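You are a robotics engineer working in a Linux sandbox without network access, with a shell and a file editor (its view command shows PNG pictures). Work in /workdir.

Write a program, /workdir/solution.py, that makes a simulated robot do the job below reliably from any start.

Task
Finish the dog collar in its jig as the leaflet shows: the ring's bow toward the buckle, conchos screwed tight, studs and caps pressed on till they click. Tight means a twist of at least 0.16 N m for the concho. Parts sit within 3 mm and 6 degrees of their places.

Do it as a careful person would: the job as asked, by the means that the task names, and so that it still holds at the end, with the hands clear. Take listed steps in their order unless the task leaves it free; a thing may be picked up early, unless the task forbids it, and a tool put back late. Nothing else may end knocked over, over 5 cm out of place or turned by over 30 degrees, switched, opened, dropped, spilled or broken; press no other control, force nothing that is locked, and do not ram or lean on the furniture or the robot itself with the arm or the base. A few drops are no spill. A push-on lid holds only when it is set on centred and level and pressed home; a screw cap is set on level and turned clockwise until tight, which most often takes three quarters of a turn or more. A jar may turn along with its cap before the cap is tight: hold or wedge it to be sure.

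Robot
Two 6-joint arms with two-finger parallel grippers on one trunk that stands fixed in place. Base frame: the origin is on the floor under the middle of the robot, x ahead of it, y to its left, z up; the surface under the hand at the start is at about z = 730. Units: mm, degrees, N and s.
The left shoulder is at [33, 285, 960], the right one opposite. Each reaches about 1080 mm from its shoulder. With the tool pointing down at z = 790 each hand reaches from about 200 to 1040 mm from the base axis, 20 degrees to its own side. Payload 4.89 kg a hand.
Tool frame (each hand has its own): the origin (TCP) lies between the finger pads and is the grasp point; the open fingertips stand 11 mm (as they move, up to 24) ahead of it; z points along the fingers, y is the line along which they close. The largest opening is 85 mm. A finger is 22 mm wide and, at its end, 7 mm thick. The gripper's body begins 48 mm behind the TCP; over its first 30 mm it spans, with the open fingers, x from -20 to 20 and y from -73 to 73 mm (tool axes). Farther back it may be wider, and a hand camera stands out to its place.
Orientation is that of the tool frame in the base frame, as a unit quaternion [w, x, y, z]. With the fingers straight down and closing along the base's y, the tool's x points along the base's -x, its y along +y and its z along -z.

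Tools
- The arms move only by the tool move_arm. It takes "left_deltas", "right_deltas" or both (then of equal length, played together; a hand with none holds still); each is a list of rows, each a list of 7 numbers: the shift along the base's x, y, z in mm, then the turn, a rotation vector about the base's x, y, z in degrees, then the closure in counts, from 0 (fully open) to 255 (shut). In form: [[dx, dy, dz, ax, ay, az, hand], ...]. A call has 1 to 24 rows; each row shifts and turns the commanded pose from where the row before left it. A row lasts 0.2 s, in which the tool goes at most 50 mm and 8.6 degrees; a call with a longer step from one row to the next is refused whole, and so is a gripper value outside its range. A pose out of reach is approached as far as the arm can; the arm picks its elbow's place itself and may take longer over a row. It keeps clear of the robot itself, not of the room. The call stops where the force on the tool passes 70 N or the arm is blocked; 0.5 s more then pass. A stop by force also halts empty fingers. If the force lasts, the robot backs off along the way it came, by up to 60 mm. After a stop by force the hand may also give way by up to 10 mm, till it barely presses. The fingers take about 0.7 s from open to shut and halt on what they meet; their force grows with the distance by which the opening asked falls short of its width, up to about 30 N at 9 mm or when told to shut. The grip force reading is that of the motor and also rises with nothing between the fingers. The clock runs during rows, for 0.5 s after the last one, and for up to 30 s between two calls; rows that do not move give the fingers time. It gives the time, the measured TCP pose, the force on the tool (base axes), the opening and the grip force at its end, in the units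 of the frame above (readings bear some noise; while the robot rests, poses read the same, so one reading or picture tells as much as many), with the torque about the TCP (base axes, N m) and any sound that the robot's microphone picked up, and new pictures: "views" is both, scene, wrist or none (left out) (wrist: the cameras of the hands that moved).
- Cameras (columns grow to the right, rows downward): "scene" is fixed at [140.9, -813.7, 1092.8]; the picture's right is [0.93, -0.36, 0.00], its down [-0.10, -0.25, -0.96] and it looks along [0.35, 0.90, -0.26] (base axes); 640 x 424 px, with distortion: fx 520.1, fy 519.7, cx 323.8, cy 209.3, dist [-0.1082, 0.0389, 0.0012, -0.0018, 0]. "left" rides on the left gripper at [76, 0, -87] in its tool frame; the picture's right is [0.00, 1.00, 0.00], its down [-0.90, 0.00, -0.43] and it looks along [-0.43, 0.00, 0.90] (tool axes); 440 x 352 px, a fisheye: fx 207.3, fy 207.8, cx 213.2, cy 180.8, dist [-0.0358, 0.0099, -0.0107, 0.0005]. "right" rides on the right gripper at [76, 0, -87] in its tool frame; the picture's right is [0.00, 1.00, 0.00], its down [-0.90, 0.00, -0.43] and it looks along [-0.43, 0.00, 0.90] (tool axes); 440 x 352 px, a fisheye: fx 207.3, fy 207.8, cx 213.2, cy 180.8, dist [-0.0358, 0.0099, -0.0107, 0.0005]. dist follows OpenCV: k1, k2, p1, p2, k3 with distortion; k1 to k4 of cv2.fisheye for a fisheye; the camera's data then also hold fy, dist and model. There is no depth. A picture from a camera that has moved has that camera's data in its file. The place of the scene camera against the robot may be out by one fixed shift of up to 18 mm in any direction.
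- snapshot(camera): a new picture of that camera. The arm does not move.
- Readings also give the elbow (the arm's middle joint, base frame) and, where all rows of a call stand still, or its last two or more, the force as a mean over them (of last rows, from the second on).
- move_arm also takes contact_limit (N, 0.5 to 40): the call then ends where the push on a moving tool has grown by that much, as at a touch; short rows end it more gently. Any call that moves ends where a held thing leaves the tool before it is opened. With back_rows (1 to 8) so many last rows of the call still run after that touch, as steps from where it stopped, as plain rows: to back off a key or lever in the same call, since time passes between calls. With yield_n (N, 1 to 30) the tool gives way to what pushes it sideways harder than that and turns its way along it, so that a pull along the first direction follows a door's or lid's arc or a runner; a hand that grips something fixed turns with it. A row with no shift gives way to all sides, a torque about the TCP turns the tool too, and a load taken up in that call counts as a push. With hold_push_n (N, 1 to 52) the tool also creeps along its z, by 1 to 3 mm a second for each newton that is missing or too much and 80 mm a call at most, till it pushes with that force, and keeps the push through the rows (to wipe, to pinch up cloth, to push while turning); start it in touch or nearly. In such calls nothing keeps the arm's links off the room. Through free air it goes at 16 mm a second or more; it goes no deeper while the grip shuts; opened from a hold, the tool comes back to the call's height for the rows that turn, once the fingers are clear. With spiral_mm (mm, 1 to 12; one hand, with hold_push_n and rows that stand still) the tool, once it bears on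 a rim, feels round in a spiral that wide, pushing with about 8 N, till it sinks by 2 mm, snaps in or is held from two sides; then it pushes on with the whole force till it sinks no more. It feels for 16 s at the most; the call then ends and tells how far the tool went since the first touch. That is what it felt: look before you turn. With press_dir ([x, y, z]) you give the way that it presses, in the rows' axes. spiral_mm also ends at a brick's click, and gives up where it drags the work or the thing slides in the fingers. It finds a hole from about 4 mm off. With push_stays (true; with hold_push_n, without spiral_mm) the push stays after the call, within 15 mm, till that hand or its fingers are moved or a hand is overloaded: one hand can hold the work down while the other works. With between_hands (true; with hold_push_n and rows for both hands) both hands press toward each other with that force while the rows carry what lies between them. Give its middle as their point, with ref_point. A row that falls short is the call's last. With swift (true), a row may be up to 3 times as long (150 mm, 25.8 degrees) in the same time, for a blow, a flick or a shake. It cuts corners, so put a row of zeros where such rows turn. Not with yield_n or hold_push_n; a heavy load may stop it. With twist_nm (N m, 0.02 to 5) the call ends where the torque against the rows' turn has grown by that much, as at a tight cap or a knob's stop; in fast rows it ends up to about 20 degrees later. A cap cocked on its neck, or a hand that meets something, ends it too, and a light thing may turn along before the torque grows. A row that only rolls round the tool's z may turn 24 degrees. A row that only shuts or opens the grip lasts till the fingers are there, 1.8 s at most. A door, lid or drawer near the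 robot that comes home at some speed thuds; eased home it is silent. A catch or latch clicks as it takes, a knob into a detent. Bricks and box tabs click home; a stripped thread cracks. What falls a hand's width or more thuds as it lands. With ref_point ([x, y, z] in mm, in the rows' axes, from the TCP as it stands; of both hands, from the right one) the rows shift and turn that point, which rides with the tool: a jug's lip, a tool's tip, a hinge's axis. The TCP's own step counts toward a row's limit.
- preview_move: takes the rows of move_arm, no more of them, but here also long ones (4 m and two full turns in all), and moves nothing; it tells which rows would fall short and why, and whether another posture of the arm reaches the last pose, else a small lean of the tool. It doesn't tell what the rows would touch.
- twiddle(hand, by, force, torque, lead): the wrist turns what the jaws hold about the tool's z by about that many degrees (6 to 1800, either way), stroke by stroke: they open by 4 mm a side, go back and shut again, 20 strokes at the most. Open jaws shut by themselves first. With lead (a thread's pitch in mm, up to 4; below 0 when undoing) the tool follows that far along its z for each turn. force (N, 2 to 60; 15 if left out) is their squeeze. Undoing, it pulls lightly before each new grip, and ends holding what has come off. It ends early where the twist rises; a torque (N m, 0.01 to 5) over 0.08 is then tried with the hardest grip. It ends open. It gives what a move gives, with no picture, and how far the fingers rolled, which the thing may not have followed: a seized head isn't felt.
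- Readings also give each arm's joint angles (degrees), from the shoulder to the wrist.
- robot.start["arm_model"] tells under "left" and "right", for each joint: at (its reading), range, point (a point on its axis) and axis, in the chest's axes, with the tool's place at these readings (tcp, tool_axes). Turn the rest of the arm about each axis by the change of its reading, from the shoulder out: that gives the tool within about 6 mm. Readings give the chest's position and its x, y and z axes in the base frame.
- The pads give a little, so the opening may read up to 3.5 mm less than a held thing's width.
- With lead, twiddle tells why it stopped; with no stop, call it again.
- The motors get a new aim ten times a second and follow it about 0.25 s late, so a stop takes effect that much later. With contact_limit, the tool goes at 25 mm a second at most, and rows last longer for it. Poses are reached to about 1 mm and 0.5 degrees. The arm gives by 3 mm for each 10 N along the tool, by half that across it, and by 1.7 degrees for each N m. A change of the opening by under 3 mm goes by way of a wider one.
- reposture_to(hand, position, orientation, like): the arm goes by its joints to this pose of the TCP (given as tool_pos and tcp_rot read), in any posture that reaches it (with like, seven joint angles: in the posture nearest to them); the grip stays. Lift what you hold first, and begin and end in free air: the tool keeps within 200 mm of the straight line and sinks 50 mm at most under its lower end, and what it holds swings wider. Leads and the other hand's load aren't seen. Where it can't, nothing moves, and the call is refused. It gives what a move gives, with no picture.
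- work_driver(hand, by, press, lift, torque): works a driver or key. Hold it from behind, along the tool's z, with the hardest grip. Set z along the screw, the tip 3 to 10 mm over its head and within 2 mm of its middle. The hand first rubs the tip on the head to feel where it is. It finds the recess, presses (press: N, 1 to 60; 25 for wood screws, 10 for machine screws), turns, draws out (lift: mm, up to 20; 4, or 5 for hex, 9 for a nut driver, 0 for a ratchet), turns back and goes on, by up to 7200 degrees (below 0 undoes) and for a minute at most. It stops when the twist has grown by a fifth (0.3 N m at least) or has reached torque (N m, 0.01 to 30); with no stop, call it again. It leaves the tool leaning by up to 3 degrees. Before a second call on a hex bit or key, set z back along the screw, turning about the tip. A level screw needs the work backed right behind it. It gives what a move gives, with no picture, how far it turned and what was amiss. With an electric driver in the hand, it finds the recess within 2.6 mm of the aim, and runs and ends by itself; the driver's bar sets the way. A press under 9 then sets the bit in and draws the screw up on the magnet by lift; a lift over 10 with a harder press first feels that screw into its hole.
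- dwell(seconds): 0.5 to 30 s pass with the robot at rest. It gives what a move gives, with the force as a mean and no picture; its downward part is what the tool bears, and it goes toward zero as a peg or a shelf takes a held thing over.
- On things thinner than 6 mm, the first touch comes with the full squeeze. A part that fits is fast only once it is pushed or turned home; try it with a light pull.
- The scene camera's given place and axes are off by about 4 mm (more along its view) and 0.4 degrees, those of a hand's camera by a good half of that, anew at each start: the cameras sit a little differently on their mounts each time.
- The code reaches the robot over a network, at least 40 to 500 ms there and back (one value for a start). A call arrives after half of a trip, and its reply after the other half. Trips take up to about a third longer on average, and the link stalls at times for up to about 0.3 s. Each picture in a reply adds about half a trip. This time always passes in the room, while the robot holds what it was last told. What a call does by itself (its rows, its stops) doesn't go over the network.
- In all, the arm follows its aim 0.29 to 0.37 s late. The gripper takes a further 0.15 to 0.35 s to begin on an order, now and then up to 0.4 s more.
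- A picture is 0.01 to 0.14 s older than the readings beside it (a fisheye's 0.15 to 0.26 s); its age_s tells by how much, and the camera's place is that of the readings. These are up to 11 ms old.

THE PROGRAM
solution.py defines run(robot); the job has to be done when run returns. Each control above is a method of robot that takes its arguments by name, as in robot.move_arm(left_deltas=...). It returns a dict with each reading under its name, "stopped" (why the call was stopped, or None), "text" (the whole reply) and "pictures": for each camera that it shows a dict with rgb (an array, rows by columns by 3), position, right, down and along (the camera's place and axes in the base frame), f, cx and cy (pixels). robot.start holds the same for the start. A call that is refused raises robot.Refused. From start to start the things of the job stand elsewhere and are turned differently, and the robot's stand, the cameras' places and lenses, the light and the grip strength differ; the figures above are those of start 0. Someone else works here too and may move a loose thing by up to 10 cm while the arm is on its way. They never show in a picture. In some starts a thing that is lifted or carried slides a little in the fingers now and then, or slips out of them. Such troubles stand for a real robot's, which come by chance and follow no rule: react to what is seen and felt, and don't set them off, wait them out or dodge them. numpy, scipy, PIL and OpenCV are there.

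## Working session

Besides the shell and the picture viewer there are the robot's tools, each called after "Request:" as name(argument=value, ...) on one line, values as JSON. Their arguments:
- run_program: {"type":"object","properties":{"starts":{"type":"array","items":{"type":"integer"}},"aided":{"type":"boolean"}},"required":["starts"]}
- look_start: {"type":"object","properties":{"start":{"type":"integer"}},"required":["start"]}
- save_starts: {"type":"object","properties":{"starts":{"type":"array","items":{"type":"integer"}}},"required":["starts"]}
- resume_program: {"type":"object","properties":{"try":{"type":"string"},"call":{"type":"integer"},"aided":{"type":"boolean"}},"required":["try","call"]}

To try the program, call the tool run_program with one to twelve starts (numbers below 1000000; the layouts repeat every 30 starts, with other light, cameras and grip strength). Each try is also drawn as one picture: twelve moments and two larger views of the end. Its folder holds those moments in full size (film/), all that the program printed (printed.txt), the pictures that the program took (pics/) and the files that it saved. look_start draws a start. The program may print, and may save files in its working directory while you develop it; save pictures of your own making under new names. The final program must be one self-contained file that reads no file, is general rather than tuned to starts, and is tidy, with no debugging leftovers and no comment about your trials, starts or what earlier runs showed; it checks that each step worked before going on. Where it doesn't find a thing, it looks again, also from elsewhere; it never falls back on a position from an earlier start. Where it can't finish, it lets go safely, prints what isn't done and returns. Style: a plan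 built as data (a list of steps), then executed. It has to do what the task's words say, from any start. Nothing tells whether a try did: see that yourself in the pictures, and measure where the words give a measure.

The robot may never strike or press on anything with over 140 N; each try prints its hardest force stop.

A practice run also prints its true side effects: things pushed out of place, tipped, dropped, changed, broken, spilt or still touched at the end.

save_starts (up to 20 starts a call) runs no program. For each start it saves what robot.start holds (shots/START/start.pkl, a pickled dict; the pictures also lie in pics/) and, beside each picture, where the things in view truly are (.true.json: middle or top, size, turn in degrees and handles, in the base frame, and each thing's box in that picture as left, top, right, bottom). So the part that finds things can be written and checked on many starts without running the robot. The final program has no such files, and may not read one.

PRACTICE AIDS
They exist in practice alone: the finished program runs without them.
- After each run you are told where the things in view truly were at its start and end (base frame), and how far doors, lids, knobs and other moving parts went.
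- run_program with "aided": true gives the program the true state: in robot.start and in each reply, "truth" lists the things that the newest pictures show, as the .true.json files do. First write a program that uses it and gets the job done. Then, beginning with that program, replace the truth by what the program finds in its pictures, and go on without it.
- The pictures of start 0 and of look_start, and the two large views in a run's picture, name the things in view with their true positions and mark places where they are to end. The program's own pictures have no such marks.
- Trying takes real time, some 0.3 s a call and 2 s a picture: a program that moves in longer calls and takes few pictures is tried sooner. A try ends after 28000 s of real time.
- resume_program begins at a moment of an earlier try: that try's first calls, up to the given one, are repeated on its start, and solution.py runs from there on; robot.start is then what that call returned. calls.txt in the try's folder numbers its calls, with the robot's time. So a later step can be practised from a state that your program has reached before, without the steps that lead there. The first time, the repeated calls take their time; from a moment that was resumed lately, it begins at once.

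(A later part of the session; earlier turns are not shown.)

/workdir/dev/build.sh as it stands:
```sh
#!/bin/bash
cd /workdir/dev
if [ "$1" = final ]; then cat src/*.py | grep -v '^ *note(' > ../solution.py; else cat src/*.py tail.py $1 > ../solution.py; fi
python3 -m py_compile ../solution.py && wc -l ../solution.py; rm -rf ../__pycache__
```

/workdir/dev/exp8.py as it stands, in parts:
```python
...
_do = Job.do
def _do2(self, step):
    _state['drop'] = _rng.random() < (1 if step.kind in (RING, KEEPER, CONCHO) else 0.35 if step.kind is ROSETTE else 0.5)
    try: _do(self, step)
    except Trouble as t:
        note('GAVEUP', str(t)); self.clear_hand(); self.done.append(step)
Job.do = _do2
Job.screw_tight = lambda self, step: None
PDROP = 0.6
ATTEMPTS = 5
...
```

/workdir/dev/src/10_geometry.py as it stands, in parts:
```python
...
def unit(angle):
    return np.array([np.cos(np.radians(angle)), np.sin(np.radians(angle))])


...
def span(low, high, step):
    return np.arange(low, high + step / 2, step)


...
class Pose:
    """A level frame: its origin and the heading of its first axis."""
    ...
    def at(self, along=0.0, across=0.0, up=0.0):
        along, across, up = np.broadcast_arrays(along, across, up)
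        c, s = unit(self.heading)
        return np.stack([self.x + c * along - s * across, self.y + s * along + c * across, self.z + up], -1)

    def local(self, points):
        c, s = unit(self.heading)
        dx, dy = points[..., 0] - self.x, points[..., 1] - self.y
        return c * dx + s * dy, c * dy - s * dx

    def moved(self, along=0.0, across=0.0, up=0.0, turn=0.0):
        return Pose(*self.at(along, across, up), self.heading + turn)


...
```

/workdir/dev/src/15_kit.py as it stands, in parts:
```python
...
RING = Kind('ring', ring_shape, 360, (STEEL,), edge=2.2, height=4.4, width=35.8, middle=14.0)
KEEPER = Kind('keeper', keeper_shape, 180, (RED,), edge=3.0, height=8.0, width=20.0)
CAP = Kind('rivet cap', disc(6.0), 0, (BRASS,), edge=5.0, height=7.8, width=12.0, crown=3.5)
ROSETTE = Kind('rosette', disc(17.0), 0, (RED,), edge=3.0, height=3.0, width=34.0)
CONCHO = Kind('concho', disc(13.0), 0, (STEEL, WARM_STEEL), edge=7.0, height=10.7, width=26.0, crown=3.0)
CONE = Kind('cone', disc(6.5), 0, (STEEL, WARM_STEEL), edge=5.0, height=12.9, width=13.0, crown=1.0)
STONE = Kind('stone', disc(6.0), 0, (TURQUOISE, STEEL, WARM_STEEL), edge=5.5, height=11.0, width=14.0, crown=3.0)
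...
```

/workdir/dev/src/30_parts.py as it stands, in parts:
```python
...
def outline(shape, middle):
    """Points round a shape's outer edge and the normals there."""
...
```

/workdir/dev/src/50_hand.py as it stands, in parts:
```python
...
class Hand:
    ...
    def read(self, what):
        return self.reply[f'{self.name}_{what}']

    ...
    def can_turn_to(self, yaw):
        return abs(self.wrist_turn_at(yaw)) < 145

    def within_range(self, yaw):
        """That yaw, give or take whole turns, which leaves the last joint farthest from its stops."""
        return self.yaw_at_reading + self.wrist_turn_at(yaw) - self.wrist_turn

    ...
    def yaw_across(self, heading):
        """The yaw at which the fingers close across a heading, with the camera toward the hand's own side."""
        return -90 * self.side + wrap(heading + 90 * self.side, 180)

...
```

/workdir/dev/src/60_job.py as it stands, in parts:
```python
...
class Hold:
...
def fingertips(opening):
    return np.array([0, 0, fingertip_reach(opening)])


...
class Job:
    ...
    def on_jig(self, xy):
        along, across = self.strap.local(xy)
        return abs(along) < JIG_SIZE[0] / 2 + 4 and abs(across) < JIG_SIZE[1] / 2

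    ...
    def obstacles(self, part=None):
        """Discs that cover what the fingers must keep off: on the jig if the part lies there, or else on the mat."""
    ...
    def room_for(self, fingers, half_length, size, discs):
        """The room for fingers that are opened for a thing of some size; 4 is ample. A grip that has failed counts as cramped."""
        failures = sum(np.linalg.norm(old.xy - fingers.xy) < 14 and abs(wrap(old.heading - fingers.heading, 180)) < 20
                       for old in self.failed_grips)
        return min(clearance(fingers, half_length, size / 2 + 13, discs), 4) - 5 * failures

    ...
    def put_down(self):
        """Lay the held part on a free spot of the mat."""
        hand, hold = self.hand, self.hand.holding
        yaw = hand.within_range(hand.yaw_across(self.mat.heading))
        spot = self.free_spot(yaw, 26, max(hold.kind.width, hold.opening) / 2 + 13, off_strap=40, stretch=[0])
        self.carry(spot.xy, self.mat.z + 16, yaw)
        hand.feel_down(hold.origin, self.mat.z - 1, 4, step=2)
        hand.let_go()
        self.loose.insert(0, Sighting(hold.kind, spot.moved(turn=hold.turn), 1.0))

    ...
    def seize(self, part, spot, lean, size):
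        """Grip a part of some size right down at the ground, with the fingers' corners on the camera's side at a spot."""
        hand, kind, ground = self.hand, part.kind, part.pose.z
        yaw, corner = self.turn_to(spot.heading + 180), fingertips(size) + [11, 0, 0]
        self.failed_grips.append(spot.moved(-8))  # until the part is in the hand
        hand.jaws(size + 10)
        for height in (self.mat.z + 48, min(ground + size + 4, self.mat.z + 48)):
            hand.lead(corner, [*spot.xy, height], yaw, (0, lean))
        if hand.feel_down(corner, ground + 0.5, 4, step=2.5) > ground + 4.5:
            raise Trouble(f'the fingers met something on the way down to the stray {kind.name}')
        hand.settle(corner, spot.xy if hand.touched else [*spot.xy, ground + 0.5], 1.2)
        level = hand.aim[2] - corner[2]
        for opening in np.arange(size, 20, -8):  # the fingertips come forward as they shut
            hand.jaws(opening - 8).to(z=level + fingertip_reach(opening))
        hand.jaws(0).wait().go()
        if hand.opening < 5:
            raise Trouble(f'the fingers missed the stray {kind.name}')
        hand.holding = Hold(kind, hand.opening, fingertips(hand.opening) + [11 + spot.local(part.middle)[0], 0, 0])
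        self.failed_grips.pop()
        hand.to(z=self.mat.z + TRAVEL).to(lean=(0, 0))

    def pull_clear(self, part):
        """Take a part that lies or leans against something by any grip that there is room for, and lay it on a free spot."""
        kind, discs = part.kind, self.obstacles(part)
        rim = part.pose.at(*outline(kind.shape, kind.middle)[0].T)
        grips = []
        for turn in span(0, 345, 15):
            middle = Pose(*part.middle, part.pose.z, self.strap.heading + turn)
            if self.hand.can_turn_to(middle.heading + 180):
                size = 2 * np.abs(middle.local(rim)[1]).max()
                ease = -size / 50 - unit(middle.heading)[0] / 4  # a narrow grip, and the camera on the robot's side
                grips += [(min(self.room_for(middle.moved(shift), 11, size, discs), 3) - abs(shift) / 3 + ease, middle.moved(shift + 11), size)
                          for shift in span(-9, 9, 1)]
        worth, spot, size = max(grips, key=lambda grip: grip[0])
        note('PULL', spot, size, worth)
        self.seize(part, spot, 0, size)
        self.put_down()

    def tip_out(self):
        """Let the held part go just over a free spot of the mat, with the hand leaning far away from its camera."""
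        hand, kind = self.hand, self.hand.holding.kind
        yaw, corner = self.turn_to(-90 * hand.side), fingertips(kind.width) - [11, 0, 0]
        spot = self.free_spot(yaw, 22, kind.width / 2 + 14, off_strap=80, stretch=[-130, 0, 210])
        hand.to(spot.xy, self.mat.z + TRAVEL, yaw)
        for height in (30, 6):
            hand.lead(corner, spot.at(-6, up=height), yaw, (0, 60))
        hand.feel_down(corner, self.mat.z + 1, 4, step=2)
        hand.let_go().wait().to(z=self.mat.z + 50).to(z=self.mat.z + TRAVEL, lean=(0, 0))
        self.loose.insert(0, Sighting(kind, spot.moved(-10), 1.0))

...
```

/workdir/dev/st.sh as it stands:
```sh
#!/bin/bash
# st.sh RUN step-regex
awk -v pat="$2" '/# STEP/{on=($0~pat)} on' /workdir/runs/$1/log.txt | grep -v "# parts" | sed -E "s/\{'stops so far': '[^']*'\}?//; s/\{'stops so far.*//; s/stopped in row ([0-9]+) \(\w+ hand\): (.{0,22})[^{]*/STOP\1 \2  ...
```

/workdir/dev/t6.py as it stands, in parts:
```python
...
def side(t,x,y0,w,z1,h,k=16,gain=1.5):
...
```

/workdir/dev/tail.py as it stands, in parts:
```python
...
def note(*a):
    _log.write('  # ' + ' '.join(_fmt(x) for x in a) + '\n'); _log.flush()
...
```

```bash
cd /workdir; for r in 607 640 613 722 705; do echo == $r; dev/st.sh 037_start$r "STEP (keeper|rivet)" 170 | grep -E "STEP|lowered|pushed|thumb|snap|check|origin|felt" | cut -c1-170; done; dev/st.sh 037_start640 "STEP rosette at -100" | sed -n 12,36p
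```

```text
== 607
 # STEP keeper at +210 mm
 # origin [0.49 -0.12 27.94]
 # felt -0.00
 # origin [-0.46 -0.04 28.44]
 # lowered 6.80 [-0.55 0.19]
 # lowered 6.90 [1.21 -0.55]
 # lowered 6.00 [0.91 0.65]
 # pushed 6.00
 # check 0.88 [-0.09 -0.33] -0.01
 # STEP rivet cap at +225.5 mm
 # origin [-3.14 0.31 26.53]
 # origin [-2.65 1.04 25.74]
 # lowered 5.60 [-0.28 0.27]
 # pushed 5.60
170 610.3 l _do2/press_home/feel_down n10 p[436.0 271.7 800.2] e[-90.4 -0.2 -0.0] w0.1 {'heard': 'snap'} 
 # thumb 1.40
 # STEP rivet cap at +194.5 mm
 # felt 0.10
 # origin [3.08 0.10 26.05]
 # felt 0.10
 # origin [4.43 0.25 26.06]
 # lowered 5.78 [0.12 0.59]
 # pushed 5.78
200 702.5 l bring/set_on/feel_down n9 {cl11} p[435.8 235.3 790.2] e[-90.2 0.2 0.1] w11.7 STOP8 the force on the tool {'heard': 'snap' 'stopped in row 8 (left hand)': "the
== 640
 # STEP keeper at +210 mm
 # origin [0.73 -1.68 28.29]
 # felt 0.05
 # origin [0.22 -0.01 27.15]
 # lowered 6.25 [-0.06 -0.21]
 # lowered 6.25 [0.30 0.47]
 # lowered 1.55 [-1.00 0.65]
 # check 0.84 [0.04 -0.40] -0.00
 # STEP rivet cap at +225.5 mm
 # origin [-2.48 0.25 25.60]
 # felt 0.05
 # origin [-3.20 0.35 25.25]
 # lowered 3.85 [-1.23 0.10]
 # pushed 3.85
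109 356.8 l _do2/press_home/feel_down n10 p[435.2 319.8 802.1] e[-89.7 -0.3 0.0] w0.1 {'heard': 'snap'} 
 # thumb 1.55
 # STEP rivet cap at +194.5 mm
 # origin [4.05 -0.16 26.39]
 # felt -0.05
 # origin [3.45 -0.64 25.22]
 # lowered 3.77 [-0.19 0.16]
 # pushed 3.77
157 513.6 l bring/set_on/feel_down n6 {cl11} p[435.5 286.1 789.3] e[-90.2 0.0 -0.0] w11.7 STOP5 the force on the tool {'heard': 'snap' 'stopped in row 5 (left hand)': "th
== 613
 # STEP keeper at +210 mm
 # origin [-0.12 0.31 27.56]
 # felt 0.41
 # origin [-0.09 -0.10 28.35]
 # felt 0.31
 # origin [-0.10 0.12 27.75]
 # lowered 0.91 [-0.49 0.56]
 # check 0.79 [-0.27 0.20] 0.08
 # STEP rivet cap at +225.5 mm
 # origin [-3.44 -0.17 25.57]
 # origin [-3.81 0.10 26.46]
 # lowered 3.90 [-0.11 0.01]
 # pushed 3.90
102 345.1 l bring/set_on/feel_down n7 {cl11} p[485.4 275.8 790.0] e[-89.4 0.0 0.2] w11.3 STOP6 the force on the tool {'heard': 'snap' 'stopped in row 6 (left hand)': "the
 # STEP rivet cap at +194.5 mm
 # felt 0.41
 # origin [3.56 0.05 25.75]
 # felt 0.61
 # origin [2.99 0.45 26.34]
 # lowered 4.61 [-0.14 0.44]
 # pushed 4.61
135 441.9 l bring/set_on/feel_down n7 {cl11} p[485.6 238.0 790.7] e[-89.4 -0.0 -0.2] w11.8 STOP5 the force on the tool {'heard': 'snap' 'stopped in row 5 (left hand)': "t
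== 722
 # STEP keeper at +210 mm
 # origin [0.40 0.55 27.68]
 # felt 0.53
 # origin [-0.53 -0.17 27.64]
 # lowered 0.53 [0.01 0.32]
 # check 0.86 [0.37 -0.10] 0.19
 # STEP rivet cap at +225.5 mm
 # origin [-3.81 0.57 25.68]
 # felt -0.37
 # origin [-3.77 0.25 25.85]
 # lowered 3.43 [0.48 0.37]
 # pushed 3.43
94 320.9 l bring/set_on/feel_down n7 {cl11} p[435.4 225.0 789.8] e[-89.7 0.2 -0.0] w11.2 STOP5 the force on the tool {'heard': 'snap' 'stopped in row 5 (left hand)': "the
 # STEP rivet cap at +194.5 mm
 # origin [2.87 0.46 25.88]
 # lowered 5.30 [-0.15 0.41]
 # pushed 5.30
102 343.6 l bring/set_on/feel_down n8 {cl11} p[435.7 187.5 790.7] e[-89.7 0.2 -0.0] w11.1 STOP7 the force on the tool {'heard': 'snap' 'stopped in row 7 (left hand)': "th
== 705
 # STEP keeper at +210 mm
 # origin [0.61 -0.94 28.24]
 # felt 0.19
 # origin [0.89 -0.43 27.44]
 # lowered 0.79 [-0.49 -0.09]
 # check 0.88 [-0.01 -0.47] -1.33
 # STEP rivet cap at +225.5 mm
 # origin [-3.27 -0.05 25.94]
 # lowered 4.00 [-0.14 0.57]
 # pushed 4.00
86 286.8 l bring/set_on/feel_down n7 {cl11} p[485.6 224.4 790.1] e[-89.9 0.0 -0.0] w11.6 STOP6 the force on the tool {'heard': 'snap' 'stopped in row 6 (left hand)': "the
 # STEP rivet cap at +194.5 mm
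 # origin [3.49 1.03 25.54]
 # lowered 3.70 [0.40 0.50]
 # pushed 3.70
94 309.2 l bring/set_on/feel_down n7 {cl11} p[485.4 187.0 789.7] e[-89.8 -0.2 0.0] w11.2 STOP7 the force on the tool {'heard': 'snap' 'stopped in row 7 (left hand)': "the
182 581.8 l _do2/bring/_pick2 n14 p[396.4 -25.4 795.9] e[-89.8 0.2 0.2] w33.1 
183 586.1 l _do2/bring/_pick2 n10 p[396.0 -26.3 845.5] e[-89.8 0.1 0.1] w0.1 
 # TROUBLE the rosette slipped out of the fingers
184 588.3 l _do2/clear_hand n2 p[396.0 -26.2 845.5] e[-89.8 0.1 0.1] w10.1 
185 590.8 l look n8 p[434.7 -78.3 814.4] e[-89.8 -0.2 0.0] w10.1 PIC56
186 594.7 l survey/look n15 p[389.5 246.0 859.9] e[0.0 0.2 -0.1] w10.1 PIC57
187 598.4 l survey/look n14 p[390.1 -53.9 860.1] e[-0.1 0.2 -0.1] w10.1 PIC58
188 602.5 l inspect/look n13 p[395.7 -99.3 814.1] e[-89.8 -0.1 -0.1] w10.1 PIC59
 # near [rosette<396.00 -26.26 744.80 h90.0> 0.84]
 # TRUTH left False [[leather rosette [395.00 -26.00 756.00] 37]]
 # LIES 0 <396.00 -26.26 744.80 h90.0> [-120.91 40.00]
 # aslant <396.00 -26.26 744.80 h180.2> 6.50 2.50
 # PULL <378.00 -26.32 744.80 h180.2> 33.96 0.24
189 606.6 l pull_clear/seize/feel_down n15 p[388.1 -25.4 805.9] e[-0.1 -0.1 0.2] w44.1 
190 610.6 l pull_clear/seize/feel_down n16 {cl4} p[389.0 -26.1 768.2] e[-0.1 -0.1 0.2] w44.1 
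191 612.6 l is_ready/pull_clear/seize n3 p[389.5 -25.9 768.8] e[-0.1 -0.1 0.1] w0.1 
 # TROUBLE the fingers missed the stray rosette
192 614.9 l _do2/clear_hand n7 p[388.7 -25.4 814.2] e[-0.1 -0.1 -0.0] w10.0 
193 618.3 l look n13 p[435.6 -79.5 814.6] e[-89.7 -0.1 -0.1] w10.0 PIC60
194 622.4 l survey/look n16 p[444.8 265.0 860.0] e[-0.3 0.0 -0.0] w10.0 PIC61
195 625.5 l survey/look n11 p[445.4 94.8 859.5] e[-0.5 0.0 -0.0] w10.0 PIC62
196 628.7 l survey/look n11 p[445.1 -75.5 858.7] e[-0.5 0.0 -0.0] w10.0 PIC63
197 633.7 l inspect/look n16 p[308.1 -70.8 814.7] e[-89.8 0.2 -0.0] w10.0 PIC64
 # near [rosette<306.00 -0.26 744.80 h90.0> 0.96]
 # TRUTH left False [[leather rosette [305.00 0.00 746.00] 0]]
```

View /workdir/runs/037_start607/film.png

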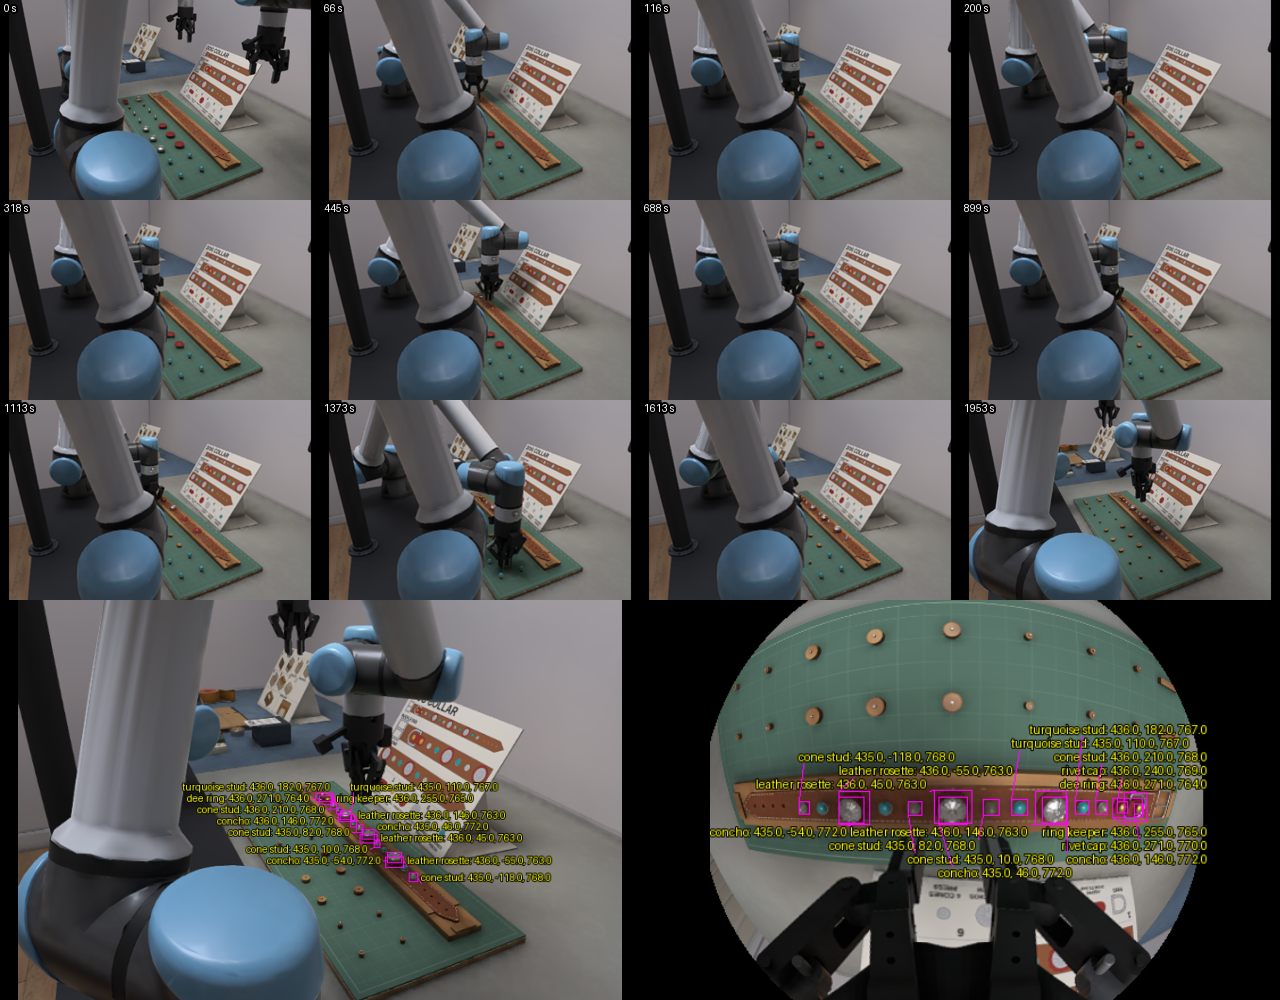

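```bash
cd /workdir; python3 - <<'E'
p='dev/src/60_job.py'
s=open(p).read()
def rep(a,b):
    global s
    assert s.count(a)==1,(s.count(a),a)
    s=s.replace(a,b)
rep('''        """Lay the held part on a free spot of the mat."""
        hand, hold = self.hand, self.hand.holding
        yaw = hand.within_range(hand.yaw_across(self.mat.heading))
''','''        """Lay the held part on a free spot of the mat, in line with the strap."""
        hand, hold = self.hand, self.hand.holding
        yaw = hand.yaw_across(self.mat.heading - hold.turn)
        yaw = hand.within_range(yaw if hand.can_turn_to(yaw) else yaw + 180)
''')
rep('''        hand.holding = Hold(kind, hand.opening, fingertips(hand.opening) + [11 + spot.local(part.middle)[0], 0, 0])
''','''        middle = fingertips(hand.opening) + [11 + spot.local(part.middle)[0], 0, 0]
        hand.holding = Hold(kind, hand.opening, middle, part.pose.heading - yaw if kind.period else 0)
''')
i=s.index('    def pull_clear('); j=s.index('    def tip_out(')
s=s[:i]+'''    def pull_clear(self, part):
        """Take a part that lies or leans against something by any grip that there is room for, and lay it on a free spot."""
        kind, discs = part.kind, self.obstacles(part)
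        rim = part.pose.at(*outline(kind.shape, kind.middle)[0].T)
        middles = [Pose(*part.middle, part.pose.z, self.strap.heading + turn) for turn in span(0, 345, 15)]
        grips = [(middle, shift, 2 * np.abs(middle.local(rim)[1]).max())
                 for middle in middles if self.hand.can_turn_to(middle.heading + 180) for shift in span(-9, 9, 1)]

        def worth(grip):
            """Room counts most; then a centred grip, a narrow one, and the camera on the robot's side."""
            middle, shift, size = grip
            room = self.room_for(middle.moved(shift), 11, size, discs)
            return min(room, 3) - abs(shift) / 3 - size / 50 - unit(middle.heading)[0] / 4

        middle, shift, size = max(grips, key=worth)
        note('PULL', middle, shift, size)
        self.seize(part, middle.moved(shift + 11), 0, size)
        self.put_down()

'''+s[j:]
open(p,'w').write(s)
E
sed -n '/def room_for/,/def pedestal_of/p; /def plan_grip/,/def carry/p; /def put_down/,/# placing/p' dev/src/60_job.py
python3 - <<'E'
s=open('/workdir/dev/exp8.py').read()
s=s.replace("def _do2(self, step):\n","def _do2(self, step):\n    if step.kind in (CONE, STONE) or step.kind is not CAP and step.place in (0, -100): return\n")
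s=s.replace("(1 if step.kind in (RING, KEEPER, CONCHO) else 0.35 if step.kind is ROSETTE else 0.5)","(0 if step.kind is CAP else 1)")
s=s.replace("Job.screw_tight = lambda self, step: None\n","")
open('/workdir/dev/exp9.py','w').write(s)
E
dev/build.sh exp9.py
```

```text
    def room_for(self, fingers, half_length, size, discs):
        """The room for fingers that are opened for a thing of some size; 4 is ample. A grip that has failed counts as cramped."""
        failures = sum(np.linalg.norm(old.xy - fingers.xy) < 14 and abs(wrap(old.heading - fingers.heading, 180)) < 20
                       for old in self.failed_grips)
        return min(clearance(fingers, half_length, size / 2 + 13, discs), 4) - 5 * failures

    def pedestal_of(self, part):
    def plan_grip(self, part, step):
        """The room for the best grip, the part's pose with the heading that it gives it, and the fingers' shift from there."""
        kind, discs = part.kind, self.obstacles(part)
        first = part.pose.heading if kind.period else self.strap.heading
        poses = [replace(part.pose, heading=first + turn) for turn in range(0, 360, kind.period or 15)]
        grips = [(self.room_for(pose.moved(shift), 11, kind.width, discs), pose, shift)
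                 for pose in poses for shift in (step.shift, np.copysign(6.5, step.shift))]

        def worth(grip):
            room, pose, shift = grip
            return room - abs(wrap(pose.heading - self.strap.heading)) / 360 - 0.3 * (shift != step.shift)

        return max(grips, key=worth)

    def pick(self, part, step):
        hand, kind = self.hand, step.kind
        self.forget(part)
        self.locate(part)
        _, pose, shift = self.plan_grip(part, step)
        spot = pose.at(shift)[:2]
        self.failed_grips.append(pose.moved(shift))  # until the part is in the hand
        yaw = self.turn_to(hand.yaw_across(pose.heading))
        pedestal = self.pedestal_of(part)
        flat = kind.height < 5
        if pedestal:
            pose.z = self.mat.z + PEDESTAL
        elif flat:
            pose.z = self.strap.z if self.on_jig(spot) else self.mat.z
        else:
            hand.jaws(0).to(spot, self.mat.z + 60, yaw)
            pose.z = hand.feel_down(fingertips(0), self.mat.z - 1, 3, step=1.8) - kind.height
            note('felt', pose.z - self.mat.z)
            if pose.z < self.mat.z - 4:
                raise Trouble(f'the {kind.name} is no longer where it was seen')
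            hand.to(z=self.mat.z + 60)
        tips = fingertips(kind.width)
        grounded = flat and not pedestal
        hand.jaws(kind.width + 10).to(spot, self.mat.z + 58, yaw).to(z=pose.z + kind.height + 4 + 9 * grounded + tips[2])
        height = hand.feel_down(tips, pose.z + step.tips - 6 * grounded, 4, step=3)
        if hand.touched and height > pose.z + max(step.tips, 0) + 2:
            raise Trouble(f'the fingers met something on the way down to the {kind.name}')
        hand.settle(tips, spot if hand.touched else [*spot, pose.z + step.tips], 1.3)
        if grounded:
            pose.z = height + 1
            hand.to(z=hand.position[2] + 0.8)  # the fingertips come forward as they shut
        hand.jaws(max(kind.width - 12, 0)).wait().go()
        if abs(hand.opening - kind.width + 1) > 2.5:
            self.pedestals = [old for old in self.pedestals if old is not pedestal]
            raise Trouble(f'the fingers closed to {hand.opening:.1f} mm on the {kind.name}')
        origin = hand.axes.T @ (pose.at() - hand.position)
        note('origin', origin)
        hand.holding = Hold(kind, hand.opening, origin * [1, 0, 1], 180 * round((pose.heading - yaw) / 180))
        self.failed_grips.pop()
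        hand.to(z=hand.aim[2] + 8, step=4).to(z=self.mat.z + CARRY + origin[2])

    def carry(self, xy, z, yaw):
    def put_down(self):
        """Lay the held part on a free spot of the mat, in line with the strap."""
        hand, hold = self.hand, self.hand.holding
        yaw = hand.yaw_across(self.mat.heading - hold.turn)
        yaw = hand.within_range(yaw if hand.can_turn_to(yaw) else yaw + 180)
        spot = self.free_spot(yaw, 26, max(hold.kind.width, hold.opening) / 2 + 13, off_strap=40, stretch=[0])
        self.carry(spot.xy, self.mat.z + 16, yaw)
        hand.feel_down(hold.origin, self.mat.z - 1, 4, step=2)
        hand.let_go()
        self.loose.insert(0, Sighting(hold.kind, spot.moved(turn=hold.turn), 1.0))

    # parts that have strayed

    def inspect(self, part):
        """Look down at a stray part; gives its tilt (None if it is not there) and the pose of its middle."""
        fallen = part.kind.crown > 0
        for _ in range(3):
            part.pose.z = self.strap.z if self.on_jig(part.middle) else self.mat.z
            view = self.look_down_at(part.middle)
            near = [seen for seen in match(view, part.kind, part.pose, 35, 35, least=0.35, fallen=fallen)
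                    if not self.is_fitted(seen) and not (fallen and self.is_pedestal(seen))]
            if not near:
                break
            part.pose = min(near, key=lambda seen: np.linalg.norm(seen.middle - part.middle) - 40 * seen.score).pose
            note('near', near)
            if np.linalg.norm(part.middle - view.position[:2]) < 6:
                part.pose.z = self.strap.z if self.on_jig(part.middle) else self.mat.z
                return how_it_lies(view, part) if fallen else (0, part.pose.moved(part.kind.middle))
        return None, part.pose

    def leans_on_jig(self, part):
        walls = self.strap.at(span(-308, 308, 2)[:, None], [-JIG_SIZE[1] / 2, JIG_SIZE[1] / 2])
        return not self.on_jig(part.middle) and part.kind.shape(*part.pose.local(walls)).min() < 2

    def plan_aslant(self, part, tilt, pose):
        """The room, the spot and the lean for gripping a fallen part with the fingers' corners, from the side of its top."""
        hand, kind, discs = self.hand, part.kind, self.obstacles(part)
        turns = span(-180, 165, 15) if tilt == 180 else (-15, 0, 15)
        spots = [pose.moved(turn=turn).moved(0.35 * kind.width if tilt == 90 else 6.0) for turn in turns]
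        spots = [spot for spot in spots if not hand.flipped and hand.can_turn_to(spot.heading + 180)]
        grips = [(self.room_for(spot.moved(-11), 11, kind.width, discs), spot, 0) for spot in spots if tilt < 180]
        grips += [(self.room_for(spot.moved(-4.5), 14.5, kind.width, discs), spot, -30)
                  for spot in spots if hand.reaches(spot.at(125)[:2], False)]

        def worth(grip):
            room, spot, lean = grip
            return min(room, 3) + bool(lean) - abs(spot.heading - pose.heading) / 200

        return max(grips, key=worth, default=(-np.inf, None, 0))

    def seize(self, part, spot, lean, size):
        """Grip a part of some size right down at the ground, with the fingers' corners on the camera's side at a spot."""
        hand, kind, ground = self.hand, part.kind, part.pose.z
        yaw, corner = self.turn_to(spot.heading + 180), fingertips(size) + [11, 0, 0]
        self.failed_grips.append(spot.moved(-8))  # until the part is in the hand
        hand.jaws(size + 10)
        for height in (self.mat.z + 48, min(ground + size + 4, self.mat.z + 48)):
            hand.lead(corner, [*spot.xy, height], yaw, (0, lean))
        if hand.feel_down(corner, ground + 0.5, 4, step=2.5) > ground + 4.5:
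            raise Trouble(f'the fingers met something on the way down to the stray {kind.name}')
        hand.settle(corner, spot.xy if hand.touched else [*spot.xy, ground + 0.5], 1.2)
        level = hand.aim[2] - corner[2]
        for opening in np.arange(size, 20, -8):  # the fingertips come forward as they shut
            hand.jaws(opening - 8).to(z=level + fingertip_reach(opening))
        hand.jaws(0).wait().go()
        if hand.opening < 5:
            raise Trouble(f'the fingers missed the stray {kind.name}')
        middle = fingertips(hand.opening) + [11 + spot.local(part.middle)[0], 0, 0]
        hand.holding = Hold(kind, hand.opening, middle, part.pose.heading - yaw if kind.period else 0)
        self.failed_grips.pop()
        hand.to(z=self.mat.z + TRAVEL).to(lean=(0, 0))

    def pull_clear(self, part):
        """Take a part that lies or leans against something by any grip that there is room for, and lay it on a free spot."""
        kind, discs = part.kind, self.obstacles(part)
        rim = part.pose.at(*outline(kind.shape, kind.middle)[0].T)
        middles = [Pose(*part.middle, part.pose.z, self.strap.heading + turn) for turn in span(0, 345, 15)]
        grips = [(middle, shift, 2 * np.abs(middle.local(rim)[1]).max())
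                 for middle in middles if self.hand.can_turn_to(middle.heading + 180) for shift in span(-9, 9, 1)]

        def worth(grip):
            """Room counts most; then a centred grip, a narrow one, and the camera on the robot's side."""
            middle, shift, size = grip
            room = self.room_for(middle.moved(shift), 11, size, discs)
            return min(room, 3) - abs(shift) / 3 - size / 50 - unit(middle.heading)[0] / 4

        middle, shift, size = max(grips, key=worth)
        note('PULL', middle, shift, size)
        self.seize(part, middle.moved(shift + 11), 0, size)
        self.put_down()

    def tip_out(self):
        """Let the held part go just over a free spot of the mat, with the hand leaning far away from its camera."""
        hand, kind = self.hand, self.hand.holding.kind
        yaw, corner = self.turn_to(-90 * hand.side), fingertips(kind.width) - [11, 0, 0]
        spot = self.free_spot(yaw, 22, kind.width / 2 + 14, off_strap=80, stretch=[-130, 0, 210])
        hand.to(spot.xy, self.mat.z + TRAVEL, yaw)
        for height in (30, 6):
            hand.lead(corner, spot.at(-6, up=height), yaw, (0, 60))
        hand.feel_down(corner, self.mat.z + 1, 4, step=2)
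        hand.let_go().wait().to(z=self.mat.z + 50).to(z=self.mat.z + TRAVEL, lean=(0, 0))
        self.loose.insert(0, Sighting(kind, spot.moved(-10), 1.0))

    def is_ready(self, part, step):
        """Whether a stray part can be picked as it is. If not, it is pulled clear or given a quarter turn toward upright."""
        hand = self.hand
        self.forget(part)
        tilt, pose = self.inspect(part)
        note('LIES', tilt, pose, self.strap.local(part.middle))
        if tilt is None:
            self.doubted.append(part.middle)
            return False
        if tilt and hand.flipped and hand.reaches(pose.xy, False):
            hand.set_wrist(False)
            hand.to(pose.xy, self.mat.z + TRAVEL).go()
        room, *grip = self.plan_aslant(part, tilt, pose) if tilt else self.plan_grip(part, step)
        note('aslant', *grip, room)
        if room < 0 or self.leans_on_jig(part):
            self.pull_clear(part)
        elif tilt:
            self.seize(part, *grip, part.kind.width)
            self.tip_out()
        else:
            return True
        return False

    # placing
1472 ../solution.py
```

```bash
cd /workdir; python3 - <<'E'
p='dev/src/60_job.py'
s=open(p).read()
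def rep(a,b):
    global s
    assert s.count(a)==1,(s.count(a),a)
    s=s.replace(a,b)
rep('''            self.doubted.append(part.middle)
            return False
        if tilt and hand.flipped''','''            self.doubted.append(part.middle)
            return False
        if not tilt and self.on_jig(part.middle):
            return True
        if tilt and hand.flipped''')
open(p,'w').write(s)
E
dev/build.sh exp9.py; cp -r dev/src dev/src_v6a
```

```text
1474 ../solution.py
```

Request:
run_program(starts=[607,640,705,656,639], aided=true)

```text
start 607: the program ran to its end; ended at 671 s after 222 calls; force stops 0; side effects: none; picture: runs/038_start607/film.png
truly, at the start (base frame, mm): dee ring middle [340.0, 331.0, 755.0], turned -90.0 degrees; ring keeper middle [270.0, 326.0, 757.0], turned -90.0 degrees; leather rosette middle [340.0, 46.0, 754.0], turned -90.0 degrees; leather rosette middle [340.0, -24.0, 754.0], turned -90.0 degrees; leather rosette middle [340.0, -94.0, 754.0], turned -90.0 degrees; rivet cap middle [340.0, 256.0, 757.0], turned -90.0 degrees; rivet cap middle [270.0, 256.0, 757.0], turned -90.0 degrees; cone stud middle [340.0, 186.0, 759.0], turned -90.0 degrees; cone stud middle [270.0, 186.0, 759.0], turned -90.0 degrees; cone stud middle [340.0, 116.0, 759.0], turned -90.0 degrees; cone stud middle [270.0, 116.0, 759.0], turned -90.0 degrees; concho middle [270.0, 46.0, 758.0], turned -90.0 degrees; concho middle [270.0, -24.0, 758.0], turned -90.0 degrees; concho middle [270.0, -94.0, 758.0], turned -90.0 degrees; turquoise stud middle [340.0, -164.0, 758.0], turned -90.0 degrees; turquoise stud middle [270.0, -164.0, 758.0], turned -90.0 degrees
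truly, at the end (base frame, mm): dee ring middle [436.0, 274.0, 764.0], turned -92.0 degrees; ring keeper middle [436.0, 257.0, 765.0], turned -90.0 degrees; leather rosette middle [436.0, 147.0, 763.0], turned -164.0 degrees; leather rosette middle [340.0, -24.0, 754.0], turned -90.0 degrees; leather rosette middle [340.0, -94.0, 754.0], turned -90.0 degrees; rivet cap middle [436.0, 242.0, 769.0], turned -90.0 degrees; rivet cap middle [436.0, 273.0, 769.0], turned -93.0 degrees; cone stud middle [340.0, 186.0, 759.0], turned -90.0 degrees; cone stud middle [270.0, 186.0, 759.0], turned -90.0 degrees; cone stud middle [340.0, 116.0, 759.0], turned -90.0 degrees; cone stud middle [270.0, 116.0, 759.0], turned -90.0 degrees; concho middle [435.0, 147.0, 770.0], turned 21.0 degrees; concho middle [270.0, -24.0, 758.0], turned -90.0 degrees; concho middle [270.0, -94.0, 758.0], turned -90.0 degrees; turquoise stud middle [340.0, -164.0, 758.0], turned -90.0 degrees; turquoise stud middle [270.0, -164.0, 758.0], turned -90.0 degrees
ring at +210 mm: the ring slipped out of the fingers
keeper at +210 mm: the keeper slipped out of the fingers
rosette at +100 mm: the rosette slipped out of the fingers
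concho at +100 mm: the concho slipped out of the fingers
The collar is finished.

start 640: the program ran to its end; ended at 600 s after 206 calls; force stops 0; side effects: none; picture: runs/038_start640/film.png
truly, at the start (base frame, mm): dee ring middle [340.0, 381.0, 755.0], turned -90.0 degrees; ring keeper middle [270.0, 376.0, 757.0], turned -90.0 degrees; leather rosette middle [340.0, 96.0, 754.0], turned -90.0 degrees; leather rosette middle [340.0, 26.0, 754.0], turned -90.0 degrees; leather rosette middle [340.0, -44.0, 754.0], turned -90.0 degrees; rivet cap middle [340.0, 306.0, 757.0], turned -90.0 degrees; rivet cap middle [270.0, 306.0, 757.0], turned -90.0 degrees; cone stud middle [340.0, 236.0, 759.0], turned -90.0 degrees; cone stud middle [270.0, 236.0, 759.0], turned -90.0 degrees; cone stud middle [340.0, 166.0, 759.0], turned -90.0 degrees; cone stud middle [270.0, 166.0, 759.0], turned -90.0 degrees; concho middle [270.0, 96.0, 758.0], turned -90.0 degrees; concho middle [270.0, 26.0, 758.0], turned -90.0 degrees; concho middle [270.0, -44.0, 758.0], turned -90.0 degrees; turquoise stud middle [340.0, -114.0, 758.0], turned -90.0 degrees; turquoise stud middle [270.0, -114.0, 758.0], turned -90.0 degrees
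truly, at the end (base frame, mm): dee ring middle [436.0, 321.0, 764.0], turned -91.0 degrees; ring keeper middle [435.0, 305.0, 765.0], turned -90.0 degrees; leather rosette middle [435.0, 195.0, 763.0], turned 133.0 degrees; leather rosette middle [340.0, 26.0, 754.0], turned -90.0 degrees; leather rosette middle [340.0, -44.0, 754.0], turned -90.0 degrees; rivet cap middle [435.0, 290.0, 769.0], turned -90.0 degrees; rivet cap middle [435.0, 321.0, 769.0], turned -90.0 degrees; cone stud middle [340.0, 236.0, 759.0], turned -90.0 degrees; cone stud middle [270.0, 236.0, 759.0], turned -90.0 degrees; cone stud middle [340.0, 166.0, 759.0], turned -90.0 degrees; cone stud middle [270.0, 166.0, 759.0], turned -90.0 degrees; concho middle [305.0, -156.0, 750.0], turned -179.0 degrees; concho middle [435.0, 195.0, 770.0], turned -108.0 degrees; concho middle [270.0, -44.0, 758.0], turned -90.0 degrees; turquoise stud middle [340.0, -114.0, 758.0], turned -90.0 degrees; turquoise stud middle [270.0, -114.0, 758.0], turned -90.0 degrees
ring at +210 mm: the ring slipped out of the fingers
keeper at +210 mm: the keeper slipped out of the fingers
keeper at +210 mm: the keeper at +210 mm does not go over its post
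rosette at +100 mm: the rosette slipped out of the fingers
concho at +100 mm: the concho slipped out of the fingers
The collar is finished.

start 705: the program ran to its end; ended at 655 s after 220 calls; force stops 0; side effects: none; picture: runs/038_start705/film.png
truly, at the start (base frame, mm): dee ring middle [390.0, 281.0, 755.0], turned -90.0 degrees; ring keeper middle [320.0, 276.0, 757.0], turned -90.0 degrees; leather rosette middle [390.0, -4.0, 754.0], turned -90.0 degrees; leather rosette middle [390.0, -74.0, 754.0], turned -90.0 degrees; leather rosette middle [390.0, -144.0, 754.0], turned -90.0 degrees; rivet cap middle [390.0, 206.0, 757.0], turned -90.0 degrees; rivet cap middle [320.0, 206.0, 757.0], turned -90.0 degrees; cone stud middle [390.0, 136.0, 759.0], turned -90.0 degrees; cone stud middle [320.0, 136.0, 759.0], turned -90.0 degrees; cone stud middle [390.0, 66.0, 759.0], turned -90.0 degrees; cone stud middle [320.0, 66.0, 759.0], turned -90.0 degrees; concho middle [320.0, -4.0, 758.0], turned -90.0 degrees; concho middle [320.0, -74.0, 758.0], turned -90.0 degrees; concho middle [320.0, -144.0, 758.0], turned -90.0 degrees; turquoise stud middle [390.0, -214.0, 758.0], turned -90.0 degrees; turquoise stud middle [320.0, -214.0, 758.0], turned -90.0 degrees
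truly, at the end (base frame, mm): dee ring middle [486.0, 222.0, 764.0], turned -92.0 degrees; ring keeper middle [438.0, 211.0, 755.0], turned -101.0 degrees; leather rosette middle [486.0, 96.0, 763.0], turned -178.0 degrees; leather rosette middle [390.0, -74.0, 754.0], turned -90.0 degrees; leather rosette middle [390.0, -144.0, 754.0], turned -90.0 degrees; rivet cap middle [485.0, 221.0, 769.0], turned -90.0 degrees; rivet cap middle [485.0, 190.0, 769.0], turned -90.0 degrees; cone stud middle [390.0, 136.0, 759.0], turned -90.0 degrees; cone stud middle [320.0, 136.0, 759.0], turned -90.0 degrees; cone stud middle [390.0, 66.0, 759.0], turned -90.0 degrees; cone stud middle [320.0, 66.0, 759.0], turned -90.0 degrees; concho middle [485.0, 96.0, 770.0], turned 166.0 degrees; concho middle [320.0, -74.0, 758.0], turned -90.0 degrees; concho middle [320.0, -144.0, 758.0], turned -90.0 degrees; turquoise stud middle [390.0, -214.0, 758.0], turned -90.0 degrees; turquoise stud middle [320.0, -214.0, 758.0], turned -90.0 degrees
ring at +210 mm: the ring slipped out of the fingers
ring at +210 mm: the left arm did not get there: stopped in row 3 (left hand): the held thing left the tool; the commanded pose is now the measured one
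keeper at +210 mm: the keeper slipped out of the fingers
keeper at +210 mm: no loose keeper is in sight
keeper at +210 mm: no loose keeper is in sight
keeper at +210 mm: no loose keeper is in sight
keeper at +210 mm: no loose keeper is in sight
rosette at +100 mm: the rosette slipped out of the fingers
concho at +100 mm: the concho slipped out of the fingers
The collar is finished.

start 656: the program ran to its end; ended at 576 s after 195 calls; force stops 0; side effects: none; picture: runs/038_start656/film.png
truly, at the start (base frame, mm): dee ring middle [440.0, 231.0, 755.0], turned -90.0 degrees; ring keeper middle [370.0, 226.0, 757.0], turned -90.0 degrees; leather rosette middle [440.0, -54.0, 754.0], turned -90.0 degrees; leather rosette middle [440.0, -124.0, 754.0], turned -90.0 degrees; leather rosette middle [440.0, -194.0, 754.0], turned -90.0 degrees; rivet cap middle [440.0, 156.0, 757.0], turned -90.0 degrees; rivet cap middle [370.0, 156.0, 757.0], turned -90.0 degrees; cone stud middle [440.0, 86.0, 759.0], turned -90.0 degrees; cone stud middle [370.0, 86.0, 759.0], turned -90.0 degrees; cone stud middle [440.0, 16.0, 759.0], turned -90.0 degrees; cone stud middle [370.0, 16.0, 759.0], turned -90.0 degrees; concho middle [370.0, -54.0, 758.0], turned -90.0 degrees; concho middle [370.0, -124.0, 758.0], turned -90.0 degrees; concho middle [370.0, -194.0, 758.0], turned -90.0 degrees; turquoise stud middle [440.0, -264.0, 758.0], turned -90.0 degrees; turquoise stud middle [370.0, -264.0, 758.0], turned -90.0 degrees
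truly, at the end (base frame, mm): dee ring middle [537.0, 172.0, 764.0], turned -91.0 degrees; ring keeper middle [536.0, 157.0, 765.0], turned -90.0 degrees; leather rosette middle [536.0, 47.0, 763.0], turned 124.0 degrees; leather rosette middle [440.0, -124.0, 754.0], turned -90.0 degrees; leather rosette middle [440.0, -194.0, 754.0], turned -90.0 degrees; rivet cap middle [536.0, 172.0, 769.0], turned -90.0 degrees; rivet cap middle [535.0, 141.0, 769.0], turned -90.0 degrees; cone stud middle [440.0, 86.0, 759.0], turned -90.0 degrees; cone stud middle [370.0, 86.0, 759.0], turned -90.0 degrees; cone stud middle [440.0, 16.0, 759.0], turned -90.0 degrees; cone stud middle [370.0, 16.0, 759.0], turned -90.0 degrees; concho middle [535.0, 47.0, 770.0], turned -79.0 degrees; concho middle [370.0, -124.0, 758.0], turned -90.0 degrees; concho middle [370.0, -194.0, 758.0], turned -90.0 degrees; turquoise stud middle [440.0, -264.0, 758.0], turned -90.0 degrees; turquoise stud middle [370.0, -264.0, 758.0], turned -90.0 degrees
ring at +210 mm: the ring slipped out of the fingers
keeper at +210 mm: the keeper slipped out of the fingers
rosette at +100 mm: the rosette slipped out of the fingers
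concho at +100 mm: the concho slipped out of the fingers
The collar is finished.

start 639: the program ran to its end; ended at 529 s after 170 calls; force stops 0; side effects: none; picture: runs/038_start639/film.png
truly, at the start (base frame, mm): dee ring middle [390.0, 181.0, 755.0], turned -90.0 degrees; ring keeper middle [320.0, 176.0, 757.0], turned -90.0 degrees; leather rosette middle [390.0, -104.0, 754.0], turned -90.0 degrees; leather rosette middle [390.0, -174.0, 754.0], turned -90.0 degrees; leather rosette middle [390.0, -244.0, 754.0], turned -90.0 degrees; rivet cap middle [390.0, 106.0, 757.0], turned -90.0 degrees; rivet cap middle [320.0, 106.0, 757.0], turned -90.0 degrees; cone stud middle [390.0, 36.0, 759.0], turned -90.0 degrees; cone stud middle [320.0, 36.0, 759.0], turned -90.0 degrees; cone stud middle [390.0, -34.0, 759.0], turned -90.0 degrees; cone stud middle [320.0, -34.0, 759.0], turned -90.0 degrees; concho middle [320.0, -104.0, 758.0], turned -90.0 degrees; concho middle [320.0, -174.0, 758.0], turned -90.0 degrees; concho middle [320.0, -244.0, 758.0], turned -90.0 degrees; turquoise stud middle [390.0, -314.0, 758.0], turned -90.0 degrees; turquoise stud middle [320.0, -314.0, 758.0], turned -90.0 degrees
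truly, at the end (base frame, mm): dee ring middle [486.0, 121.0, 764.0], turned -90.0 degrees; ring keeper middle [486.0, 105.0, 765.0], turned -89.0 degrees; leather rosette middle [485.0, -6.0, 763.0], turned 178.0 degrees; leather rosette middle [390.0, -174.0, 754.0], turned -90.0 degrees; leather rosette middle [390.0, -244.0, 754.0], turned -90.0 degrees; rivet cap middle [485.0, 89.0, 769.0], turned -89.0 degrees; rivet cap middle [485.0, 120.0, 768.0], turned -90.0 degrees; cone stud middle [390.0, 36.0, 759.0], turned -90.0 degrees; cone stud middle [320.0, 36.0, 759.0], turned -90.0 degrees; cone stud middle [390.0, -34.0, 759.0], turned -90.0 degrees; cone stud middle [320.0, -34.0, 759.0], turned -90.0 degrees; concho middle [485.0, -5.0, 770.0], turned -22.0 degrees; concho middle [320.0, -174.0, 758.0], turned -90.0 degrees; concho middle [320.0, -244.0, 758.0], turned -90.0 degrees; turquoise stud middle [320.0, -314.0, 758.0], turned -90.0 degrees; turquoise stud middle [320.0, -384.0, 758.0], turned -90.0 degrees
ring at +210 mm: the ring slipped out of the fingers
keeper at +210 mm: the keeper slipped out of the fingers
rosette at +100 mm: the rosette slipped out of the fingers
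concho at +100 mm: the concho slipped out of the fingers
The collar is finished.
```

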